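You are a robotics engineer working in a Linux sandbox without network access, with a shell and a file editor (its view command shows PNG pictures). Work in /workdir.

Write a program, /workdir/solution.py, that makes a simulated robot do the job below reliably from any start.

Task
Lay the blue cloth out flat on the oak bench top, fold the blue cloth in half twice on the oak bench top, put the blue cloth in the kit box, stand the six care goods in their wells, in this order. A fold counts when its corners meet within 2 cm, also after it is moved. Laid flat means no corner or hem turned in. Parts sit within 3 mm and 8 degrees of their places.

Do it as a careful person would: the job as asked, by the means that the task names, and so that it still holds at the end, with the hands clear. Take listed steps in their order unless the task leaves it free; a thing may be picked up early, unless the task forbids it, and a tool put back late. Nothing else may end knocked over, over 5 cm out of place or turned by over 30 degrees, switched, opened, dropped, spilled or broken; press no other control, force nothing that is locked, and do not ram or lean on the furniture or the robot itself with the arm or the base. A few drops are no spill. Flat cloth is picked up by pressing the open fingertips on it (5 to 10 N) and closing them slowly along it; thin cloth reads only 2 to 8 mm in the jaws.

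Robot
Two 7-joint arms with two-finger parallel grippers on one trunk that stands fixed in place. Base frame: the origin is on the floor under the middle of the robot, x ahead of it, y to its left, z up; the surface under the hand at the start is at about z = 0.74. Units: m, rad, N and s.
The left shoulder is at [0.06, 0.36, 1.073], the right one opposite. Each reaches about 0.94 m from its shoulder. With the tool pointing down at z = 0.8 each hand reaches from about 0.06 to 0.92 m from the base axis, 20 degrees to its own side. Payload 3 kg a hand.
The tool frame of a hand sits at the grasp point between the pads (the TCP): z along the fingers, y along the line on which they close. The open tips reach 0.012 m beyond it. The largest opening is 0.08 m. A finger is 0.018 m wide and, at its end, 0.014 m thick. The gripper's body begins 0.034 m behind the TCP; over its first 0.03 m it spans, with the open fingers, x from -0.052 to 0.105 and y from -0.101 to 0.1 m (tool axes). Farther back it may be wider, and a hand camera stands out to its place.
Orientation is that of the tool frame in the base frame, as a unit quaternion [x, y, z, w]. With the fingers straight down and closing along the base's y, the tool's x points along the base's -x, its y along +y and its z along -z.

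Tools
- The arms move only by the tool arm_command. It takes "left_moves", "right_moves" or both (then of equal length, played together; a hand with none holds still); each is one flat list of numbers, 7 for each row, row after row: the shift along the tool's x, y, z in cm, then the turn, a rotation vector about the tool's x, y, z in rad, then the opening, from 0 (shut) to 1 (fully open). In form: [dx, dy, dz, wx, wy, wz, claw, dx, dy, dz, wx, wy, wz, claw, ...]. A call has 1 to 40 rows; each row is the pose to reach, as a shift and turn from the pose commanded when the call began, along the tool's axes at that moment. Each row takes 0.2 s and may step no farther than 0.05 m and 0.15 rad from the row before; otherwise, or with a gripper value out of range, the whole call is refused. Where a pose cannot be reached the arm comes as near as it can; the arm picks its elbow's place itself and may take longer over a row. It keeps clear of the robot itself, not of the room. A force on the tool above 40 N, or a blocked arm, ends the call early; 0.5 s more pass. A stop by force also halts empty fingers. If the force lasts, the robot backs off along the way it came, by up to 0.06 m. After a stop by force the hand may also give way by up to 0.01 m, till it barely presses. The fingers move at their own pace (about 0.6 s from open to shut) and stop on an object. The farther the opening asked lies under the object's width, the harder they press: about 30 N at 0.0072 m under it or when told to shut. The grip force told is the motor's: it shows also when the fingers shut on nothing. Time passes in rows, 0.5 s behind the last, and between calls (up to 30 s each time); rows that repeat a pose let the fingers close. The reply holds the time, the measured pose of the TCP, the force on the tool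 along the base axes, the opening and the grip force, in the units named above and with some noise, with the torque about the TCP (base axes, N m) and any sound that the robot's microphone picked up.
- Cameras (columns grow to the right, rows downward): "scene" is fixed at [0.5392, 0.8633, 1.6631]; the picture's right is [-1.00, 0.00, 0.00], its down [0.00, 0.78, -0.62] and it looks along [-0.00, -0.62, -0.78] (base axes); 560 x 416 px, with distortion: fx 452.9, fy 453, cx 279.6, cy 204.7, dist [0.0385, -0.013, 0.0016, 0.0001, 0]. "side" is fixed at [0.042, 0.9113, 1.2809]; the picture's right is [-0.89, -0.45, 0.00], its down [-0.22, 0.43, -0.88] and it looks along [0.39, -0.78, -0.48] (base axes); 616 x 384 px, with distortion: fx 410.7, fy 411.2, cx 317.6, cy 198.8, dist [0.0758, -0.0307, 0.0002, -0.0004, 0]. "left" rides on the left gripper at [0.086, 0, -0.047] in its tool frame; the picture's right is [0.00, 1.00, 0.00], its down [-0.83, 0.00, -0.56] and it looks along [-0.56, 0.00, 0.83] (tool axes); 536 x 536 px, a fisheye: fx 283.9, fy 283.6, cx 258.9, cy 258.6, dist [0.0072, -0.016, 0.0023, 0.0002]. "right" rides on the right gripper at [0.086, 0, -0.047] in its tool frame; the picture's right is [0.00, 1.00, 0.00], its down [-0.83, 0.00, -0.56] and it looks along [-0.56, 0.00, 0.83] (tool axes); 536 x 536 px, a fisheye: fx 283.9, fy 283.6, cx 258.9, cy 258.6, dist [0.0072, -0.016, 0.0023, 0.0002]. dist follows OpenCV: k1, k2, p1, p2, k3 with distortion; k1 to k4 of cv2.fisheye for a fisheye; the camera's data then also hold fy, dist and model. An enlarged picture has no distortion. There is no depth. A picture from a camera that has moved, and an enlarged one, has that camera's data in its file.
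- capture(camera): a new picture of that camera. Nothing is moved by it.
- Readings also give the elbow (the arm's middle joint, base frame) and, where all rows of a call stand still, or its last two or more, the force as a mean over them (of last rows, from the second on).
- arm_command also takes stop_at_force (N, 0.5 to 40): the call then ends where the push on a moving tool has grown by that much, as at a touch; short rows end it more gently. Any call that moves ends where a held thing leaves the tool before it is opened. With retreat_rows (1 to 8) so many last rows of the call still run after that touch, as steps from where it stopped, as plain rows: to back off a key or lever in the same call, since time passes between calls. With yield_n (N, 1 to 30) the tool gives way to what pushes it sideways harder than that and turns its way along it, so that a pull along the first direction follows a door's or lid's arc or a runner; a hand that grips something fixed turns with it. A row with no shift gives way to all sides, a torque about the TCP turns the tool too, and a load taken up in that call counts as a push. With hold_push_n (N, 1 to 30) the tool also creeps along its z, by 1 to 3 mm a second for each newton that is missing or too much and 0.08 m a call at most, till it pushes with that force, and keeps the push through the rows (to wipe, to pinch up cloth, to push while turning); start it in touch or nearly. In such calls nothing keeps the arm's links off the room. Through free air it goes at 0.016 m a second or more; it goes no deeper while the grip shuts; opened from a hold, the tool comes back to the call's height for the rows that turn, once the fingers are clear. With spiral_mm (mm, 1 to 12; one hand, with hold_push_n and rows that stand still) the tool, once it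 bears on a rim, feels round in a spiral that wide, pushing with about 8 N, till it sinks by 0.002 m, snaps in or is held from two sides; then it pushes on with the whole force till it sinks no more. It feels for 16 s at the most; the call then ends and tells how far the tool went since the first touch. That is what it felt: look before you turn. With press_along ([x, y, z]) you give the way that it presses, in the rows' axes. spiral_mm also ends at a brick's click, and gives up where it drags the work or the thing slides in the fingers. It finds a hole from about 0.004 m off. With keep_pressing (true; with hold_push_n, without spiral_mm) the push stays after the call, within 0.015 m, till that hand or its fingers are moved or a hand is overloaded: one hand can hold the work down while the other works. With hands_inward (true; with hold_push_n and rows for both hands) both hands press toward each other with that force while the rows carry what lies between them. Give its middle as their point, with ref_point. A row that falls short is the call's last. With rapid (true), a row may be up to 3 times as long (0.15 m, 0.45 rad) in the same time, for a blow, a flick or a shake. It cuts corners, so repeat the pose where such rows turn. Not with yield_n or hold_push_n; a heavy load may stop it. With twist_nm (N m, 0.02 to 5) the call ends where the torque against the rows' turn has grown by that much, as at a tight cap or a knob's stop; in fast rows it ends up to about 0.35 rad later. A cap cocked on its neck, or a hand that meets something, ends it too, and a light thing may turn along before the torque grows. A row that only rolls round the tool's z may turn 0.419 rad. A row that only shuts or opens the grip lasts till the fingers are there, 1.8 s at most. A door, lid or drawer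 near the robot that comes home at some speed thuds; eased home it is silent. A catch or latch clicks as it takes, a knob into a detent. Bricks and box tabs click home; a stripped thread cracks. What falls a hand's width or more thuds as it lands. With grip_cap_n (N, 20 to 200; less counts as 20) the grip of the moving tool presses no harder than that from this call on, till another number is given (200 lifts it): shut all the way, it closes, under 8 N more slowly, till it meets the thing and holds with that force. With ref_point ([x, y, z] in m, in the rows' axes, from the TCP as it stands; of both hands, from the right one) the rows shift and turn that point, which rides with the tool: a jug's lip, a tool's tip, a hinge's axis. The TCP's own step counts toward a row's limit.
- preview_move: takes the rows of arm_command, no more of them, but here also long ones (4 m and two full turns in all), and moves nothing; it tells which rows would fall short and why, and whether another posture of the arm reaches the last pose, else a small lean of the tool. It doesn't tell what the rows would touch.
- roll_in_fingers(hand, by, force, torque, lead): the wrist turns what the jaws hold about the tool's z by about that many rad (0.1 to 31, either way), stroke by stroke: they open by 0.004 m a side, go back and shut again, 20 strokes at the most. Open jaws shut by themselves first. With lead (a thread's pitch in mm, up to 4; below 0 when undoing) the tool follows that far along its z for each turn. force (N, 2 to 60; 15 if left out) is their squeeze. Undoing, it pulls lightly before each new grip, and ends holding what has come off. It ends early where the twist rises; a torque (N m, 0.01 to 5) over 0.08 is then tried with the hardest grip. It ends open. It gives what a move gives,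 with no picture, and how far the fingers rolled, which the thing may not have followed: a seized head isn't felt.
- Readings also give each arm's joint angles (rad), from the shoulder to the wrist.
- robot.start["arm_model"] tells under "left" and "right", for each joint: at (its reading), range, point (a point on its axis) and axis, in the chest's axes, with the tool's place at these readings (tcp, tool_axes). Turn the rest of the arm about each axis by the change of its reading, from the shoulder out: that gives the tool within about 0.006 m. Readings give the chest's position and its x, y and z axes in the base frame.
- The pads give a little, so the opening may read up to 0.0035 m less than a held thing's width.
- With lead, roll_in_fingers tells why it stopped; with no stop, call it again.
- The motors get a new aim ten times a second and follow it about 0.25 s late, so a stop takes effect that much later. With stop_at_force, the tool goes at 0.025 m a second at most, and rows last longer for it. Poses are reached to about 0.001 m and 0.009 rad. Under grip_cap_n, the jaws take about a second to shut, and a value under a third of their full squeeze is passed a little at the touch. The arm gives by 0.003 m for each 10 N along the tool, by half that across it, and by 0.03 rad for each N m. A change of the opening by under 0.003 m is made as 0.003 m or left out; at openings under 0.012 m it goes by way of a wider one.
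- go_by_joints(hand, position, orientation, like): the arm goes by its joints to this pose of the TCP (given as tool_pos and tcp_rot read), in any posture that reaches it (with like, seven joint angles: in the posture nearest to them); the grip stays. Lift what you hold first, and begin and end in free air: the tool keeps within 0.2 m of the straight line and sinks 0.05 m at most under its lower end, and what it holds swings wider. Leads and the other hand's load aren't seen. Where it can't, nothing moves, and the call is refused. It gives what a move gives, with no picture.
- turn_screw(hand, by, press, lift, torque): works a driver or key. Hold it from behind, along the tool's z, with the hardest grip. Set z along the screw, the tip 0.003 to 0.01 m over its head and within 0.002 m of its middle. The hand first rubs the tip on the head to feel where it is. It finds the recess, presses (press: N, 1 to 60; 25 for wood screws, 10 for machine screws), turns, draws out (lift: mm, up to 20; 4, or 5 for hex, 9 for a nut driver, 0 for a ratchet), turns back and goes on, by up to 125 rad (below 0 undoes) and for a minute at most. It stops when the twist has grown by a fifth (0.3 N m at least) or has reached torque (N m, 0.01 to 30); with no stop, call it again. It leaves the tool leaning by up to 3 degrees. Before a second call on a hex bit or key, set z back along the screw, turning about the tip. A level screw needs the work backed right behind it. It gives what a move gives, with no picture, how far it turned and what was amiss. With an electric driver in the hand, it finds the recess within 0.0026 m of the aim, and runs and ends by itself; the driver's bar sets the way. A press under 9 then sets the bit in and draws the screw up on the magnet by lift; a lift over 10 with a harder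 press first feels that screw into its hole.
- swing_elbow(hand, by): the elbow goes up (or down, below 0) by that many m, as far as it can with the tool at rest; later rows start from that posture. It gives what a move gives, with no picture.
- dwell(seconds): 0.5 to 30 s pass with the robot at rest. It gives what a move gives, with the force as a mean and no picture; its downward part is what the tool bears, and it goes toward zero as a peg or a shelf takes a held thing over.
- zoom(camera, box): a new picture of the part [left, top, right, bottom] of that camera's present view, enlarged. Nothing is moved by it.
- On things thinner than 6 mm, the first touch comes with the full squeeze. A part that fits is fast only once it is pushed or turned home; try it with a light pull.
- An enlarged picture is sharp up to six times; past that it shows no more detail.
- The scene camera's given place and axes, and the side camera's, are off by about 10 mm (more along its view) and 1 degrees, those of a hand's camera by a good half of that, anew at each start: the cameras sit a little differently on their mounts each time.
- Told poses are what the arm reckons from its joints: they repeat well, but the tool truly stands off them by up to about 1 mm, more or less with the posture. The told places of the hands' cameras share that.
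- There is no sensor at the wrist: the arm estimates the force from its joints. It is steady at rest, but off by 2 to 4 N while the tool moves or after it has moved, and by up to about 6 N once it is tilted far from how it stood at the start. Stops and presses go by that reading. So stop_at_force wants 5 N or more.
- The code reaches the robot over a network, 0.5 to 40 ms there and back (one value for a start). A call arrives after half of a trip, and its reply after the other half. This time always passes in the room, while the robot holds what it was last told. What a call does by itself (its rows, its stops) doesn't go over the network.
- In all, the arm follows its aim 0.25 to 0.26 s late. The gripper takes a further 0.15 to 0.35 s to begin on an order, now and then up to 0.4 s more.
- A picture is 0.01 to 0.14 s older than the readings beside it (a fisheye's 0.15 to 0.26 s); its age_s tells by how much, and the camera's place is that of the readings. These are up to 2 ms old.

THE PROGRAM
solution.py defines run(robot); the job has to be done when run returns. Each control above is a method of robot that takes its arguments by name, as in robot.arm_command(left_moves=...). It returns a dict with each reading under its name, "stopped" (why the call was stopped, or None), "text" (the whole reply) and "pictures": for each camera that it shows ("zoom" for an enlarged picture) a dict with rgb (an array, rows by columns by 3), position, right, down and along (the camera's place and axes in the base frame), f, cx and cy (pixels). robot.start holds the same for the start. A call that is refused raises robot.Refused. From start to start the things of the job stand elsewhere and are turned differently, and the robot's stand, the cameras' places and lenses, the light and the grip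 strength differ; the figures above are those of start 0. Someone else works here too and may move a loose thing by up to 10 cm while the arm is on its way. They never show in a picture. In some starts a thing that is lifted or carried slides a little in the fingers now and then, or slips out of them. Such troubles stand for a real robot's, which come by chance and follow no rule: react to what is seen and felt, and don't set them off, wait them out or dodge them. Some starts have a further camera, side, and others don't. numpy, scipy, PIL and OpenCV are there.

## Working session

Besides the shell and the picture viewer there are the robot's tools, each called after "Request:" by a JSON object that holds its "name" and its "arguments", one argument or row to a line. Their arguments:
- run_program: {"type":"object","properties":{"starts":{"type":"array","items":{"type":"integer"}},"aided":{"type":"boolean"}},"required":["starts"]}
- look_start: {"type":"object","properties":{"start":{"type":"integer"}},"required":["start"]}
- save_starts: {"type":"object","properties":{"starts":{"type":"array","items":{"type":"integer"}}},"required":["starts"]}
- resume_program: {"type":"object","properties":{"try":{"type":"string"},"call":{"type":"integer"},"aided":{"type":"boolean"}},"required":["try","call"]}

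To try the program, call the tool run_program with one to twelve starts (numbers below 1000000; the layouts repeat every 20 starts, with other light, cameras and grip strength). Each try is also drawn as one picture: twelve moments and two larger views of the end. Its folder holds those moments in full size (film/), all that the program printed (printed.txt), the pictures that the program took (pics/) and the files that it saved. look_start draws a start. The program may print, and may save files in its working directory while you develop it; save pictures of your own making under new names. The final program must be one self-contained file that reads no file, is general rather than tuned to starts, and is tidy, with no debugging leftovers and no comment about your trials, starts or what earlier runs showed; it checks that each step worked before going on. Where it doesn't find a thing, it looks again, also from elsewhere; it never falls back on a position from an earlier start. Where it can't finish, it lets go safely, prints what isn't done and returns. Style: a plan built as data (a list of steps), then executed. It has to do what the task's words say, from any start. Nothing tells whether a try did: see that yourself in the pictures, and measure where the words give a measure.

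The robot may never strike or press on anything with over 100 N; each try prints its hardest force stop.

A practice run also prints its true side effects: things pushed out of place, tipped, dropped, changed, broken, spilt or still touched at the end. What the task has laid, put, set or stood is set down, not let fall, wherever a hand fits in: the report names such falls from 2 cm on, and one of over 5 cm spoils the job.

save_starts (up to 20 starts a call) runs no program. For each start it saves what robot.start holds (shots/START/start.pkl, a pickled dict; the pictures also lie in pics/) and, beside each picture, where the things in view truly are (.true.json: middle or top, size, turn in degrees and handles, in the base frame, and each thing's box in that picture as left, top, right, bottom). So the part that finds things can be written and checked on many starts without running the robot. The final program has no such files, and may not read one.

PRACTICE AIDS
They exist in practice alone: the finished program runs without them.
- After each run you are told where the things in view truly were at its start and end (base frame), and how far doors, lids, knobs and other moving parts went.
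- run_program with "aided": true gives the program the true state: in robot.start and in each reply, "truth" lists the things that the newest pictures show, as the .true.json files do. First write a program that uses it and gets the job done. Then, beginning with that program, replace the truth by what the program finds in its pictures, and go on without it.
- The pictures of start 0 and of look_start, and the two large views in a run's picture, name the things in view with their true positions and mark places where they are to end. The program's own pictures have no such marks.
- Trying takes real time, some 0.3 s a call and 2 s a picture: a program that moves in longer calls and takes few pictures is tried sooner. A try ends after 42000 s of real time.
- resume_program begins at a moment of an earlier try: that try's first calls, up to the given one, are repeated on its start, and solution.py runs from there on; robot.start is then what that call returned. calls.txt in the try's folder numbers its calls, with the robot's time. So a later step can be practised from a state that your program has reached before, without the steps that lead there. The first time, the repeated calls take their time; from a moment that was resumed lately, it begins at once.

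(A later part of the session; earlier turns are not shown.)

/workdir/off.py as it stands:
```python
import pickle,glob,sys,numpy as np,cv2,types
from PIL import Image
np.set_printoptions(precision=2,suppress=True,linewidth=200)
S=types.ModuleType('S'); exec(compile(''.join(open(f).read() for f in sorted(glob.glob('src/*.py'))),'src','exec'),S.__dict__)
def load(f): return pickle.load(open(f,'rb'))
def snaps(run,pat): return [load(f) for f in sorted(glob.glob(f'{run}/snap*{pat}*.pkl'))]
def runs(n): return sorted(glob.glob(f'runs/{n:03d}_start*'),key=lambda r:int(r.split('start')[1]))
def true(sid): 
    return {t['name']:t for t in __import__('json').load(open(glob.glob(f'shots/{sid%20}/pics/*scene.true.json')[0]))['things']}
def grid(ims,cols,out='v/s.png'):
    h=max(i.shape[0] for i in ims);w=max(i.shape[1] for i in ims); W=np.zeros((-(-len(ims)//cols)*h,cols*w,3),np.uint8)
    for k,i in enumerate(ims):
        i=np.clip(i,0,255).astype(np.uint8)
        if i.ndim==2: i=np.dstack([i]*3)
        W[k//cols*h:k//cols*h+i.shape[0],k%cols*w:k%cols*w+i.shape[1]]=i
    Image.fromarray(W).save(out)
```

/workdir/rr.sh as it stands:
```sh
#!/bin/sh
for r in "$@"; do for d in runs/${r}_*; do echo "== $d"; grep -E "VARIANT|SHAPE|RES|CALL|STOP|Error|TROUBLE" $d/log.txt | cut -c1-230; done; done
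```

```bash
cd /workdir; cat src/e_room.py; grep -n "curls" -A22 src_065/*.py | head -90
```

```text
# ---------------------------------------------------------------- what is where

BAY_FROM_WELLS = 0.145          # from the middle of the wells to the middle of the cloth's compartment
BAY_SIDE = 0.182
BOX_TOP_Z = 0.766


class Room:
    """The bench, the box, the goods and the bystanders, as last seen."""

    def __init__(self, arms):
        self.arms = arms
        self.edges = None           # near x, far x, right y, left y
        self.wells = {}             # good -> place of its well
        self.bay = None             # middle of the cloth's compartment
        self.goods = {}             # good -> place
        self.seated = set()
        self.bystanders = np.zeros((0, 4))
        self.work = None            # middle of the square on which the cloth is worked

    def survey(self):
        """Looks over the bench with both hands, and calibrates their cameras on its edges."""
        arms = self.arms
        views = {h: [arms.look(h)] for h in HANDS}
        for x, y, yaw, height in ((0.54, 0.30, 0.0, 0.42), (0.62, 0.24, np.pi / 2, 0.29), (0.53, 0.26, np.pi, 0.39)):
            arms.travel({h: view_pose(h, (x, y * SIDE[h]), -SIDE[h] * yaw, height) for h in HANDS}, rest=1)
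            for h in HANDS:
                views[h].append(arms.look(h))
        arms.mount, self.edges = calibrate(views)
        arms.walls = (self.edges[1] + 0.005, self.edges[2] - 0.005)
        views = views["left"] + views["right"]
        self.measure_box(self.find_box(views[4:]))
        self.look_for_goods(views)
        self.bystanders = self.find_bystanders(views)
        left_of_box = self.bay[1] + BAY_SIDE / 2 + 0.055 + CLOTH_SIDE / 2
        self.work = np.array([max(self.edges[0] + 0.04 + CLOTH_SIDE / 2, 0.55), max(left_of_box, 0.08)])

    def look_down(self, xy, yaw, height, lean=0.3):
        """A picture of the right hand's camera from over this place."""
        self.arms.reach(view_pose("right", xy, yaw, height, lean), within=0.06, rest=1)
        return self.arms.look("right")

    def find_box(self, views):
        """Roughly where the wells are, in these views or else in closer ones."""
        closer = (self.look_down((self.edges[0] + x, y), 0.0, 0.27) for y in (-0.4, -0.2, 0.0) for x in (0.2, 0.35))
        for view in chain(views, closer):
            wells = find_wells(view, self.edges[[0, 2]], self.edges[[1, 3]], 0.001)
            if len(wells) >= 4:
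                return np.median(wells[:, :2], axis=0)
        raise Trouble("the wells are not in view")

    def measure_box(self, around):
        """Looks at the wells from several sides, which also refines the right camera's mount."""
        arms, views, sightings = self.arms, [], []
        arms.park_left()
        for yaw, back in ((np.pi, 0.0), (np.pi / 2, 0.0), (0.0, 0.0), (0.0, 0.07), (np.pi / 4, 0.02), (2.3, 0.04)):
            arms.reach(pitched(around - back * unit(yaw), 0.91, yaw, 0), within=0.06, rest=1)
            view = arms.look("right")
            wells = find_wells(view, around - 0.22, around + 0.22)
            if len(wells) == len(GOODS):
                around = wells[:, :2].mean(0)
                views.append(view)
                sightings.append(wells)
            if len(views) == 4:
                break
        if len(views) < 3:
            raise Trouble("the six wells were not seen from several sides")
        arms.mount["right"], places = refine_mount(views, sightings, arms.mount["right"])
        self.wells = dict(zip(sorted(GOODS, key=lambda good: good.width), places))
        across = np.linalg.svd(places - places.mean(0))[2][1]
        bays = places.mean(0) + BAY_FROM_WELLS * np.array([across, -across])
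        colours = sum(warmth(view.sample(view.colour, at_height(bays[None], BENCH_Z))[0]) for view in views)
        self.bay = bays[np.argmin(colours)]

    def find_bystanders(self, views, grain=0.005):
        """Posts round whatever hides the oak from every view, besides the cloth, the box and the goods."""
        low, high = self.edges[[0, 2]] + 0.02, self.edges[[1, 3]] - 0.02
        plans = np.array([view.plan(low, high, BENCH_Z, grain) for view in views])
        oak = (warmth(plans) > 0.12) & (warmth(plans) < 0.42)
        blue = (warmth(plans) < -0.12) & (plans[..., 1] > plans[..., 0])
        disc = cv2.getStructuringElement(cv2.MORPH_ELLIPSE, (9, 9))
        cloth = cv2.dilate((~oak.any(0) & (blue.sum(0) > 1)).astype(np.uint8), disc)
        hidden = cv2.morphologyEx((~oak.any(0) & (cloth == 0)).astype(np.uint8), cv2.MORPH_OPEN, disc)
        known = np.array([self.bay, self.wells_middle(), *self.goods.values()])
        rims = [rim[::2] for rim, _ in outlines(hidden, low, grain) if norm(rim.mean(0) - known).min() > 0.08]
        return np.array([[*xy, 0.006, BENCH_Z + 0.10] for rim in rims for xy in rim]).reshape(-1, 4)

    def wells_middle(self):
        return np.mean(list(self.wells.values()), axis=0)

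    def box_heading(self):
        return heading(self.wells_middle() - self.bay)

    def follow_box(self, view, least=1):
        """Moves the box, as remembered, onto the empty wells in this view. Returns how far, or None if too few show."""
        seen = find_wells(view, self.wells_middle() - 0.2, self.wells_middle() + 0.2)
        empty = [good for good in GOODS if good not in self.seated]
        known = np.array([self.wells[good] for good in empty]).reshape(-1, 2)
        alike = np.abs(seen[:, 2:] - [good.width + WELL_PLAY for good in empty]) < 0.003
        options = []
        for (i, k), turn in product(np.argwhere(alike), np.arange(-0.6, 0.61, 0.02)):
            moved = turned(known - known[k], turn) + seen[i, :2]
            near = alike * np.maximum(0.005 - norm(seen[:, None, :2] - moved), 0)
            change = 0.01 * norm(moved - known).mean() + 0.005 * abs(turn)
            options.append((near.sum() - change, turn, np.argwhere(near > 0).tolist()))
        _, turn, pairs = max(options, default=(0, 0, []))
        if len(pairs) < least:
            return None
        now, before = (places[index, :2] for places, index in zip((seen, known), np.transpose(pairs)))

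        def follow(xy):
            return turned(xy - before.mean(0), turn) + now.mean(0)

        self.bay = follow(self.bay)
        self.wells = {good: follow(xy) for good, xy in self.wells.items()}
        self.wells.update({empty[k]: seen[i, :2] for i, k in pairs})
        self.goods.update({good: self.wells[good] for good in self.seated})
        return norm(now - before).max()

    def look_at_box(self):
        """Finds the box again while its wells are empty."""
        for yaw, height in ((np.pi / 2, 0.26), (0.0, 0.36), (np.pi, 0.36)):
            if self.follow_box(self.look_down(self.wells_middle(), yaw, height), least=4) is not None:
                return
        raise Trouble("the box is not to be seen")

    def look_for_goods(self, views, goods=GOODS):
        """Updates the places of the goods that these views show; returns those that they don't."""
        found = {good: find_good(views, good, self.edges) for good in goods}
        self.goods.update({good: xy for good, xy in found.items() if xy is not None})
        return [good for good, xy in found.items() if xy is None]

    def overview(self, good):
        """Looks for the loose goods from high up, and from elsewhere too, until this one has been seen."""
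        near, (_, y) = self.edges[0], self.wells_middle()
        last = self.goods.get(good, self.bay)
        self.arms.park_left()
        for xy, yaw, height in (((max(near + 0.22, 0.5), y + 0.05), 0.0, 0.37), ((near + 0.25, y + 0.3), 0.0, 0.37),
                                (last - [0.08, 0], 0.0, 0.26), ((near + 0.15, y + 0.1), np.pi / 2, 0.37),
                                (last + [0, 0.08], np.pi / 2, 0.26), ((near + 0.3, y - 0.05), np.pi, 0.37)):
            view = self.look_down(xy, yaw, height, 0.4)
            if good not in self.look_for_goods([view], [g for g in GOODS if g not in self.seated]):
                return
        raise Trouble(f"the {good.name} is not to be seen")

    def beyond_box(self, xy):
        """How far outside the box's rim that is; below 0 inside."""
        along, across = turned(xy - self.bay, -self.box_heading())
        return max(abs(across), -along, along - 0.11) - 0.097

    def by_box(self, xy):
        """Whether a fallen good there may rest on the box, or lean on it."""
        return self.beyond_box(xy) < 0.03

    def floors_at(self, xy):
        """The heights on which a good may stand about there."""
        in_bay = (xy - self.bay) @ unit(self.box_heading()) < BAY_SIDE / 2
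        inside = [BENCH_Z + 0.005, BENCH_Z + 0.012] if in_bay else [WELL_FLOOR_Z, INSERT_Z]
        return [BENCH_Z] * int(self.beyond_box(xy) > -0.008) + inside * int(self.beyond_box(xy) < 0.003)

    def floor_under(self, good, point):
        """The height down to which the fingers may go at this point on the axis of a fallen good."""
        posts = self.posts(but=good)
        tops = posts[(norm(posts[:, :2] - point[:2]) < 0.015) & (posts[:, 3] < point[2] + 0.004), 3]
        seen = point[2] - good.width / 2 + 0.002
        raised = self.by_box(point[:2]) and seen > tops.max(initial=BENCH_Z) + 0.005
        return seen if raised else tops.max(initial=BENCH_Z)

    def posts(self, but=None):
        """Everything that stands on the bench, as upright posts."""
        rows = [[*xy, good.width / 2, BENCH_Z + good.height + 0.004 * (good in self.seated)]
                for good, xy in self.goods.items() if good != but]
        for u, v in product(np.arange(-0.09, 0.201, 0.01), np.arange(-0.09, 0.091, 0.01)):
            rim = max(-u, abs(v), u - 0.11) > 0.085
            if rim or u > 0.085:
                rows.append([*(self.bay + turned((u, v), self.box_heading())), 0.006, BOX_TOP_Z if rim else INSERT_Z])
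        return np.concatenate([rows, self.bystanders])

    def clearance(self, pose, but=None):
        posts = self.posts(but)
        return clearance(pose, posts[norm(posts[:, :2] - xy_of(pose)) < 0.16], self.arms.walls)

    def goods_clearance(self, pose):
        posts = self.posts()
        return clearance(pose, posts[posts[:, 3] > BOX_TOP_Z], self.arms.walls)

    def in_cloths_way(self, xy):
        """Whether a good there would stand on the work square, or between it and the box."""
        return xy[1] > self.work[1] - 0.26 or (abs(xy[0] - self.bay[0]) < 0.12 and xy[1] > self.bay[1] - 0.09)

src_065/g_cloth.py:50:    def curls(self):
src_065/g_cloth.py-51-        """The corners of the flat cloth, each with how far it sticks out when seen at a slant from across the cloth."""
src_065/g_cloth.py-52-        flat, found = self.shape, []
src_065/g_cloth.py-53-        self.arms.travel({h: camera_at(flat.centre + [0, 0.36 * SIDE[h]], -SIDE[h] * np.pi / 2, 0.2, 0.45) for h in HANDS},
src_065/g_cloth.py-54-                         within=0.06, rest=1)
src_065/g_cloth.py-55-        for hand in HANDS:
src_065/g_cloth.py-56-            slanted = self.outline_in(self.arms.look(hand))
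src_065/g_cloth.py-57-            if not slanted or slanted.share < 0.8:
src_065/g_cloth.py-58-                raise Trouble("the cloth is not to be seen from the side")
src_065/g_cloth.py-59-            far = sorted(flat.frame, key=lambda corner: corner[1] * SIDE[hand])[:2]
src_065/g_cloth.py-60-            found += [(-slanted.tip_at(corner).short, corner) for corner in far]
src_065/g_cloth.py-61-        return found
src_065/g_cloth.py-62-
src_065/g_cloth.py-63-    def pinch_poses(self, hand, xy, ridge, gap, swings=(0,)):
src_065/g_cloth.py-64-        """Poses that pinch up a ridge of about this heading at xy, the plainest first, with their cost."""
src_065/g_cloth.py-65-        middle, options = middle_yaw(hand, xy), []
src_065/g_cloth.py-66-        cramped = 4 * max(0.42 - norm(xy - SHOULDER[hand][:2]), 0.0)
src_065/g_cloth.py-67-        shunned = any(h == hand and norm(xy - place) < 0.01 for h, place in self.shunned)
src_065/g_cloth.py-68-        for flip, swing, pitch in product((0, np.pi), swings, (0, -0.15, 0.15, -0.3, 0.3, 0.45)):
src_065/g_cloth.py-69-            pose = over_bench(pitched(xy, 0, wrap(ridge + flip + swing, middle), pitch, gap), HOVER)
src_065/g_cloth.py-70-            if in_reach(hand, pose) and self.room.clearance(pose) > 0.004 and not shunned:
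src_065/g_cloth.py-71-                options.append((cramped + 0.5 * abs(swing) + abs(pitch) + 0.03 * abs(pose.yaw - middle), pose))
src_065/g_cloth.py-72-        return sorted(options)
--
src_065/g_cloth.py:217:                    curl, corner = max(self.cloth.curls(), key=lambda found: found[0])
src_065/g_cloth.py-218-                    if curl < allowed_curl or self.arms.clock() > GIVE_UP - 300:
src_065/g_cloth.py-219-                        return
src_065/g_cloth.py-220-                    allowed_curl += 0.002
src_065/g_cloth.py-221-                    self.rehang(shape, curled=corner)
src_065/g_cloth.py-222-                elif ends := self.next_stroke(shape):
src_065/g_cloth.py-223-                    self.stroke(ends)
src_065/g_cloth.py-224-                else:
src_065/g_cloth.py-225-                    self.rehang(shape)
src_065/g_cloth.py-226-            except Trouble as trouble:
src_065/g_cloth.py-227-                print("while spreading the cloth:", trouble)
src_065/g_cloth.py-228-                self.cloth.let_go()
src_065/g_cloth.py-229-        raise Trouble("the cloth does not lie flat")
src_065/g_cloth.py-230-
src_065/g_cloth.py-231-    def next_stroke(self, shape):
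src_065/g_cloth.py-232-        """The two opposite tips to stroke next, or None if stroking will not help."""
src_065/g_cloth.py-233-        def may_yield(tip):
src_065/g_cloth.py-234-            return tip.short > BLUNT and all(tip.short < old.short - 0.004 or norm(tip.xy - old.xy) > 0.07
src_065/g_cloth.py-235-                                             for old in self.skimmed)
src_065/g_cloth.py-236-
src_065/g_cloth.py-237-        def urge(ends):
src_065/g_cloth.py-238-            across = ends[0].xy - ends[1].xy
src_065/g_cloth.py-239-            times = sum(abs(across @ way) > 0.25 for way in self.ironed)
```

```bash
cd /workdir; grep -n "def camera_at" -A14 src_065/a_core.py; sed -n 205,228p src_065/g_cloth.py; grep -n "def rehang" -A22 src_065/g_cloth.py; grep -n "def fold_first" -A62 src_065/g_cloth.py; grep -h "^edges" runs/077_*/log.txt runs/065_*/log.txt runs/061_*/log.txt | sort | awk '{print}' | cut -c1-100 | uniq -w 14
```

```text
160:def camera_at(xy, yaw, height, pitch):
161-    """The pose that puts the hand's camera at this height over xy."""
162-    x, y, z = at_height(xy, BENCH_Z + height) - camera_place(pitched((0, 0), 0, yaw, pitch))
163-    return pitched((x, y), z, yaw, pitch)
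164-
165-
166-def view_pose(hand, xy, yaw, height, lean=0.3):
167-    """The pose that puts the hand's camera at this height as nearly over xy as it gets, looking nearly straight down."""
168-    pose = camera_at(xy, yaw, height, -lean)
169-    outward = unit(heading(xy_of(pose) - SHOULDER[hand][:2]))
170-    nearby = (shifted(pose, by * outward) for by in sorted(np.arange(-0.7, 0.3, 0.01), key=abs))
171-    return next((near for near in nearby if 0.25 < norm(wrist_of(hand, near)) < 0.67), pose)
172-
173-
174-# ---------------------------------------------------------------- cameras
        self.ironed = []            # the directions in which it was ironed since
        self.skimmed = []           # the turned-in tips that were skimmed since
        self.largest = 0.0          # the share of its area that has shown at best
        self.stalls = 0             # how often in a row that has not grown

    def spread(self):
        self.begin()
        allowed_curl = CURL
        while self.arms.clock() < GIVE_UP:
            try:
                shape = self.cloth.see()
                if len(self.ironed) >= 2 and shape.is_flat(0.011 + 0.001 * len(self.ironed)):
                    curl, corner = max(self.cloth.curls(), key=lambda found: found[0])
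                    if curl < allowed_curl or self.arms.clock() > GIVE_UP - 300:
                        return
                    allowed_curl += 0.002
                    self.rehang(shape, curled=corner)
                elif ends := self.next_stroke(shape):
                    self.stroke(ends)
                else:
                    self.rehang(shape)
            except Trouble as trouble:
                print("while spreading the cloth:", trouble)
                self.cloth.let_go()
272:    def rehang(self, shape, curled=None):
273-        """Hangs the cloth by two corners and lays it down; the other way up if a hanging corner stayed turned under."""
274-        self.stalls = 0 if shape.share > self.largest + 0.04 else self.stalls + 1
275-        self.largest, self.ironed, self.skimmed = max(self.largest, shape.share), [], []
276-        tucks = [tip.xy for tip in shape.flaps() if self.held and norm(tip.xy - self.held).min() > 0.15]
277-        over = bool(tucks) and not self.over
278-        if over:
279-            avoid, dislike = tucks, 1.5
280-        elif curled is not None:
281-            avoid, dislike = [2 * shape.centre - curled], 3.0
282-        else:
283-            avoid, dislike = self.held, 3.0 if self.over else 0.9 * (shape.share > 0.56)
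284-        stuck = self.stalls >= (4 if shape.share < 0.7 else 9)
285-        poses = not stuck and self.best_pair(shape, avoid, dislike, deep=shape.share < 0.65 and self.stalls % 2)
286-        if poses:
287-            self.stretch_and_lay(shape, poses, over)
288-            self.held, self.over = [xy_of(self.arms.pose(hand)) for hand in HANDS], over
289-        else:
290-            self.begin()
291-            self.tow(shape, aloft=stuck)
292-
293-    def best_pair(self, shape, avoid, dislike, deep):
294-        """The poses for the two vertices most worth holding, or None. One place to avoid costs `dislike`, two far more."""
416:    def fold_first(self):
417-        """Pinches the middle line near both hems and lays the halves down towards the robot."""
418-        arms, cloth, room = self.arms, self.cloth, self.room
419-        centre, lines = cloth.shape.middle_lines()
420-        line = max(lines, key=lambda line: abs(line[1]))
421-        line = line * np.sign(line[1]) * (1 - PINCH_GAP / norm(line))
422-        poses = cloth.pinch_pair([(centre + SIDE[h] * line / 2, heading(line), PINCH_GAP) for h in HANDS])[1]
423-        cloth.pinch(poses)
424-        end = np.array([max(room.edges[0] + 0.085, 0.43), max(room.bay[1] + 0.25, 0.02)])
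425-        lay = self.easiest([(3 * aside + 5 * (0.26 - sweep), Lay(end + [0, aside], -unit(SLANT), sweep, 0.15))
426-                            for aside, sweep in product((0, 0.02, 0.05), (0.26, 0.22))], poses)
427-        self.hang_and_lay(lay, poses)
428-        arms.set_gap(poses, 0.03)
429-        arms.go({h: [within_reach(h, shifted(arms.pose(h), lay.way * 0.03, 0.02))] for h in poses}, step=0.02)
430-        cloth.rise(poses)
431-        if not cloth.see(lay.end - 0.07 * lay.way).is_oblong(CLOTH_SIDE / 2, CLOTH_SIDE, 0.012):
432-            raise Trouble("the halves do not lie on each other")
433-
434-    def fold_second(self):
435-        """Gathers both plies on the oblong's middle line, and lays its halves down beside the box, the fold towards it."""
436-        arms, cloth, into = self.arms, self.cloth, self.room.box_heading()
437-        centre, lines = cloth.shape.middle_lines()
438-        ridge = wrap(heading(min(lines, key=norm)), SLANT, np.pi)
439-        poses = {h: over_bench(pitched(centre + 0.05 * SIDE[h] * unit(ridge), 0, wrap(yaw, middle_yaw(h, centre)), 0.4), HOVER)
440-                 for h, yaw in zip(HANDS, (ridge + np.pi, ridge))}
441-        entry = self.room.bay - BOX_ENTRY * unit(into)
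442-        lay = self.easiest([(bend + 0.3 * gap + 5 * (0.26 - sweep),
443-                             Lay(entry - gap * unit(into + bend / 2), unit(into + bend), sweep, 0.16))
444-                            for bend, gap, sweep in product(np.arange(0, 1, 0.1), (0.07, 0.12, 0.18, 0.25), (0.26, 0.22))], poses)
445-        cloth.gather(poses)
446-        self.hang_and_lay(lay, {h: arms.pose(h) for h in HANDS}, arms.span() + 0.002)
447-        arms.set_gap(poses, 0.02)
448-        cloth.rise(poses)
449-        if not cloth.see(lay.end - 0.06 * lay.way).is_pack(0.0085 + self.leeway()):
450-            raise Trouble("the quarters do not lie on each other")
451-
452-    def leeway(self):
453-        """The checks ask for less once there is little time left to begin anew."""
454-        return np.interp(self.arms.clock(), (GIVE_UP - 900, GIVE_UP - 300), (0.0, 0.004))
455-
456-    def stow(self):
457-        """Scoops up the pack's fold with the right hand and draws the pack over the rim into the box."""
458-        arms, cloth, room = self.arms, self.cloth, self.room
459-        room.look_at_box()
460-        into = unit(room.box_heading())
461-        xy, way = scoop_spot(cloth.shape, into)
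462-        turn = wrap(heading(into) - heading(way))
463-        stations = [(xy + 0.015 * way, 0.055, 0)] + [
464-            (room.bay + into * along, height, turn)
465-            for along, height in ((-BOX_ENTRY, 0.067), (-0.02, 0.067), (0.045, 0.028), (0.062, 0.023))]
466-        options = [(min(room.goods_clearance(p) for p in cloth.carry({"right": pose}, stations)["right"]), cost, pose)
467-                   for cost, pose in cloth.pinch_poses("right", xy, heading(way) + np.pi / 2, SCOOP_GAP)]
468-        if not options:
469-            raise Trouble("the right hand cannot reach the pack")
470-        poses = {"right": min(options, key=lambda option: option[1] - 50 * min(option[0], 0.015))[2]}
471-        cloth.pinch(poses, {"right": -way * SCOOP_GAP / 2}, force=6, level=PRESS + 0.004)
472-        arms.go(cloth.carry(poses, stations), step=0.02)
473-        arms.set_gap(poses, 0.024)
474-        cloth.rise(poses)
475-        room.look_at_box()
476-        self.check_stowed()
477-
478-    def check_stowed(self, within=0.013):
edges [ 0.1887  0.8884 -0.5395  0.659 ] bay [ 0.4521 -0.1189] work [0.55   0.1696]
edges [ 0.1915  0.8877 -0.5417  0.652 ] bay [ 0.4553 -0.1187] work [0.55   0.1698]
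edges [ 0.2392  0.9385 -0.6865  0.5109] bay [ 0.5028 -0.2685] work [0.55 0.08]
edges [ 0.2398  0.9379 -0.6876  0.5096] bay [ 0.503 -0.269] work [0.55 0.08]
edges [ 0.2401  0.9407 -0.6904  0.5117] bay [ 0.5038 -0.2701] work [0.55 0.08]
edges [ 0.2404  0.9371 -0.6848  0.5114] bay [ 0.5035 -0.2676] work [0.55 0.08]
edges [ 0.2411  0.9396 -0.6901  0.5073] bay [ 0.5031 -0.268 ] work [0.55 0.08]
edges [ 0.2421  0.94   -0.6879  0.5087] bay [ 0.5057 -0.2684] work [0.55 0.08]
edges [ 0.2887  0.9894 -0.692   0.5059] bay [ 0.5549 -0.2677] work [0.55 0.08]
edges [ 0.2895  0.9858 -0.5355  0.6609] bay [ 0.5519 -0.1183] work [0.55   0.1702]
edges [ 0.2902  0.9872 -0.7398  0.4587] bay [ 0.5542 -0.3202] work [0.55 0.08]
edges [ 0.2906  0.9894 -0.6901  0.5089] bay [ 0.5543 -0.2704] work [0.55 0.08]
edges [ 0.2909  0.9869 -0.6854  0.5098] bay [ 0.5523 -0.2679] work [0.55 0.08]
edges [ 0.2913  0.987  -0.5403  0.6545] bay [ 0.5553 -0.119 ] work [0.55   0.1695]
edges [ 0.2924  0.9893 -0.54    0.6571] bay [ 0.5561 -0.1191] work [0.55   0.1694]
edges [ 0.3362  1.0416 -0.5942  0.6117] bay [ 0.604  -0.1705] work [0.55  0.118]
edges [ 0.339   1.0371 -0.5875  0.6103] bay [ 0.6013 -0.1679] work [0.55   0.1206]
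edges [ 0.3401  1.0387 -0.6847  0.5112] bay [ 0.6025 -0.2668] work [0.55 0.08]
edges [ 0.3409  1.0383 -0.6371  0.5603] bay [ 0.6038 -0.22  ] work [0.55 0.08]
edges [ 0.3411  1.0382 -0.5912  0.6083] bay [ 0.6049 -0.1707] work [0.55   0.1178]
edges [ 0.3413  1.0397 -0.6394  0.5593] bay [ 0.6055 -0.2193] work [0.55 0.08]
edges [ 0.3418  1.0392 -0.6383  0.5601] bay [ 0.6054 -0.2189] work [0.55 0.08]
edges [ 0.3887  1.0843 -0.7344  0.4609] bay [ 0.6521 -0.3193] work [0.5712 0.08  ]
edges [ 0.3888  1.0913 -0.6908  0.5106] bay [ 0.6521 -0.2694] work [0.5713 0.08  ]
edges [ 0.3894  1.0923 -0.7424  0.4611] bay [ 0.6561 -0.3207] work [0.5719 0.08  ]
edges [ 0.3896  1.0899 -0.7407  0.4601] bay [ 0.6541 -0.3181] work [0.5721 0.08  ]
edges [ 0.3898  1.0906 -0.6927  0.5091] bay [ 0.6544 -0.2714] work [0.5723 0.08  ]
edges [ 0.3901  1.0865 -0.7374  0.4602] bay [ 0.6529 -0.3206] work [0.5726 0.08  ]
edges [ 0.4391  1.1397 -0.6407  0.5611] bay [ 0.7043 -0.2198] work [0.6216 0.08  ]
edges [ 0.4392  1.1388 -0.5898  0.6102] bay [ 0.7039 -0.1684] work [0.6217 0.1201]
edges [ 0.4395  1.1353 -0.5912  0.6083] bay [ 0.7047 -0.1695] work [0.622 0.119]
edges [ 0.4398  1.1446 -0.5931  0.6115] bay [ 0.7054 -0.1682] work [0.6223 0.1203]
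edges [ 0.4412  1.1391 -0.6377  0.5586] bay [ 0.7044 -0.2181] work [0.6237 0.08  ]
```

```bash
cd /workdir; ./rr.sh 087 | cut -c1-200; grep -h "CURLS" -B1 runs/065_*/log.txt | grep -v '^#\|^--' | head -40 | cut -c1-200; cat t63.py
```

```text
== runs/087_start136
VARIANT force=12
SHAPE pre area 0.501 frame [146 294] miss 16 | open 0.51 top 0.757 [287   4 280  16 291 276] [[-79, 124], [71, -121], [72, -125], [-63, 121]]
RES gath    y [-60, -62, 131, 125] x [118, 114, -3, 16] z [1, 1, 1, 3] top 0.792 gap 225 0.0029
RES hang    y [-1, -30, 3, 9] x [66, 63, 62, 74] z [-101, -90, -103, -86] top 0.787 gap 40 0.0029
RES laid    y [106, 100, 116, 100] x [72, 79, 66, 80] z [4, 3, 5, 4] top 0.78 gap 21 0.0029
SHAPE 0 area 0.256 frame [142 154] miss 14 | open 0.27 top 0.768 [10 10  2 22 20 12] [[-9, 10], [-3, 1], [5, -5], [6, -7]]
RES end     y [106, 100, 115, 98] x [70, 78, 64, 79] z [4, 3, 5, 3] top 0.768 gap 22 0.0799
RES hang    y [-4, -21, 4, 3] x [61, 57, 53, 62] z [-112, -107, -114, -95] top 0.775 gap 25 0.0031
RES laid    y [128, 125, 131, 111] x [64, 66, 54, 72] z [3, 3, 4, 3] top 0.773 gap 26 0.0031
SHAPE 1 area 0.25 frame [144 149] miss 9 | open 0.26 top 0.767 [10  3 14 26 13 17] [[-10, 7], [0, 4], [2, 1], [8, -12]]
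RES end     y [128, 125, 131, 112] x [63, 65, 53, 71] z [3, 3, 4, 3] top 0.767 gap 26 0.0799
CURLS [(-3, 1), (15, 16), (-14, 1), (-1, 5)]
CURLS [(-3, 1), (16, 16), (-14, 1), (-2, 2)]
CURLS [(16, 15), (-4, 1), (-2, 2), (-18, 1)]
CURLS [(-1, 1), (-2, 1), (-13, 1), (4, 10)]
CURLS [(-16, 5), (5, 5), (-9, 4), (-1, 2)]
CURLS [(7, 3), (-6, 1), (1, 1), (-4, 4)]
CURLS [(-1, 1), (-4, 4), (18, 11), (-3, 4)]
CURLS [(-5, 5), (3, 1), (-5, 5), (9, 9)]
CURLS [(-12, 3), (0, 7), (9, 4), (-8, 10)]
CURLS [(-13, 1), (-6, 4), (-11, 9), (7, 1)]
CURLS [(-6, 4), (9, 5), (7, 12), (-11, 1)]
CURLS [(6, 4), (-5, 4), (-6, 1), (9, 10)]
CURLS [(1, 1), (1, 1), (0, 4), (15, 12)]
CURLS [(-8, 1), (0, 1), (-3, 5), (22, 16)]
CURLS [(-3, 1), (2, 1), (0, 5), (17, 14)]
CURLS [(-3, 1), (2, 1), (2, 5), (21, 16)]
CURLS [(-2, 1), (4, 1), (2, 5), (19, 16)]
CURLS [(-1, 1), (5, 1), (1, 5), (12, 12)]
CURLS [(-2, 1), (3, 5), (9, 5), (-1, 1)]
CURLS [(1, 5), (-5, 2), (3, 14), (-6, 1)]
CURLS [(12, 11), (4, 1), (0, 1), (15, 9)]
CURLS [(19, 13), (4, 1), (0, 1), (16, 9)]
CURLS [(20, 13), (2, 1), (-3, 1), (19, 11)]
CURLS [(2, 6), (14, 9), (3, 6), (3, 1)]
CURLS [(2, 5), (9, 4), (-5, 4), (4, 1)]
CURLS [(5, 4), (3, 4), (-5, 1), (-1, 3)]
CURLS [(1, 1), (3, 5), (-2, 4), (2, 12)]
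from off import *
import re
I=lambda v:np.int32(np.round(np.array(v)*1000)).tolist()
for run in sorted(sum((glob.glob('runs/'+r+'_start*') for r in sys.argv[1:]),[])):
    L=open(run+'/log.txt').read().split('\n'); last=None; flat=None
    for k,l in enumerate(L):
        m=re.search(r'snap(\d+).*\(\[\[(.*?)\]\], ',l)
        if l.startswith('#') and m: last=np.array(eval('[['+m.group(2)+']]')); sn=m.group(1)
        if l.startswith('STEP fold the cloth in half call'): flat=last; s0=sn; P=None; hold=''
        if l.startswith('DOWN') and flat is not None and P is None: P=np.array(list(map(float,re.findall(r'-?\d+\.\d*',l)))).reshape(2,4)[:,:2]
        if l.startswith('hold') and flat is not None and not hold: hold=re.findall(r'\d\.\d+',l)
        if l.startswith('SHAPE f1') and flat is not None:
            t=P[0]-P[1]; t/=S.norm(t); n=S.turned(t,-np.pi/2); o=np.argsort(flat[:,:2]@t); (Lb,Ub),(Lt,Ut)=[sorted(e,key=lambda i:flat[i,:2]@n) for e in(o[:2],o[2:])]
            d=lambda c,i,j:round(1000*S.norm(c[i]-c[j])); al=last[[Lt,Ut],:2].mean(0)-last[[Lb,Ub],:2].mean(0); al/=S.norm(al); u=S.turned(al,-np.pi/2)
            g=lambda i,j,s:I([s*(last[i,:2]-last[j,:2])@al,(last[i,:2]-last[j,:2])@u])
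            off=lambda i,j,p:round(1000*((flat[i,:2]+flat[j,:2])/2-p)@n*2)
            print(run[5:].replace('_start','/'),s0,sn,'hems b,t,L,U',d(flat,Lb,Ub),d(flat,Lt,Ut),d(flat,Lb,Lt),d(flat,Ub,Ut),'diag',d(flat,Lb,Ut),d(flat,Lt,Ub),'aim',off(Lb,Ub,P[1]),off(Lt,Ut,P[0]),'| U-L b',g(Ub,Lb,-1),'t',g(Ut,Lt,1),'L,U',d(last,Lb,Lt),d(last,Ub,Ut),'z Lb,Lt,Ub,Ut',I(flat[[Lb,Lt,Ub,Ut],2]-.74)); flat=None
```

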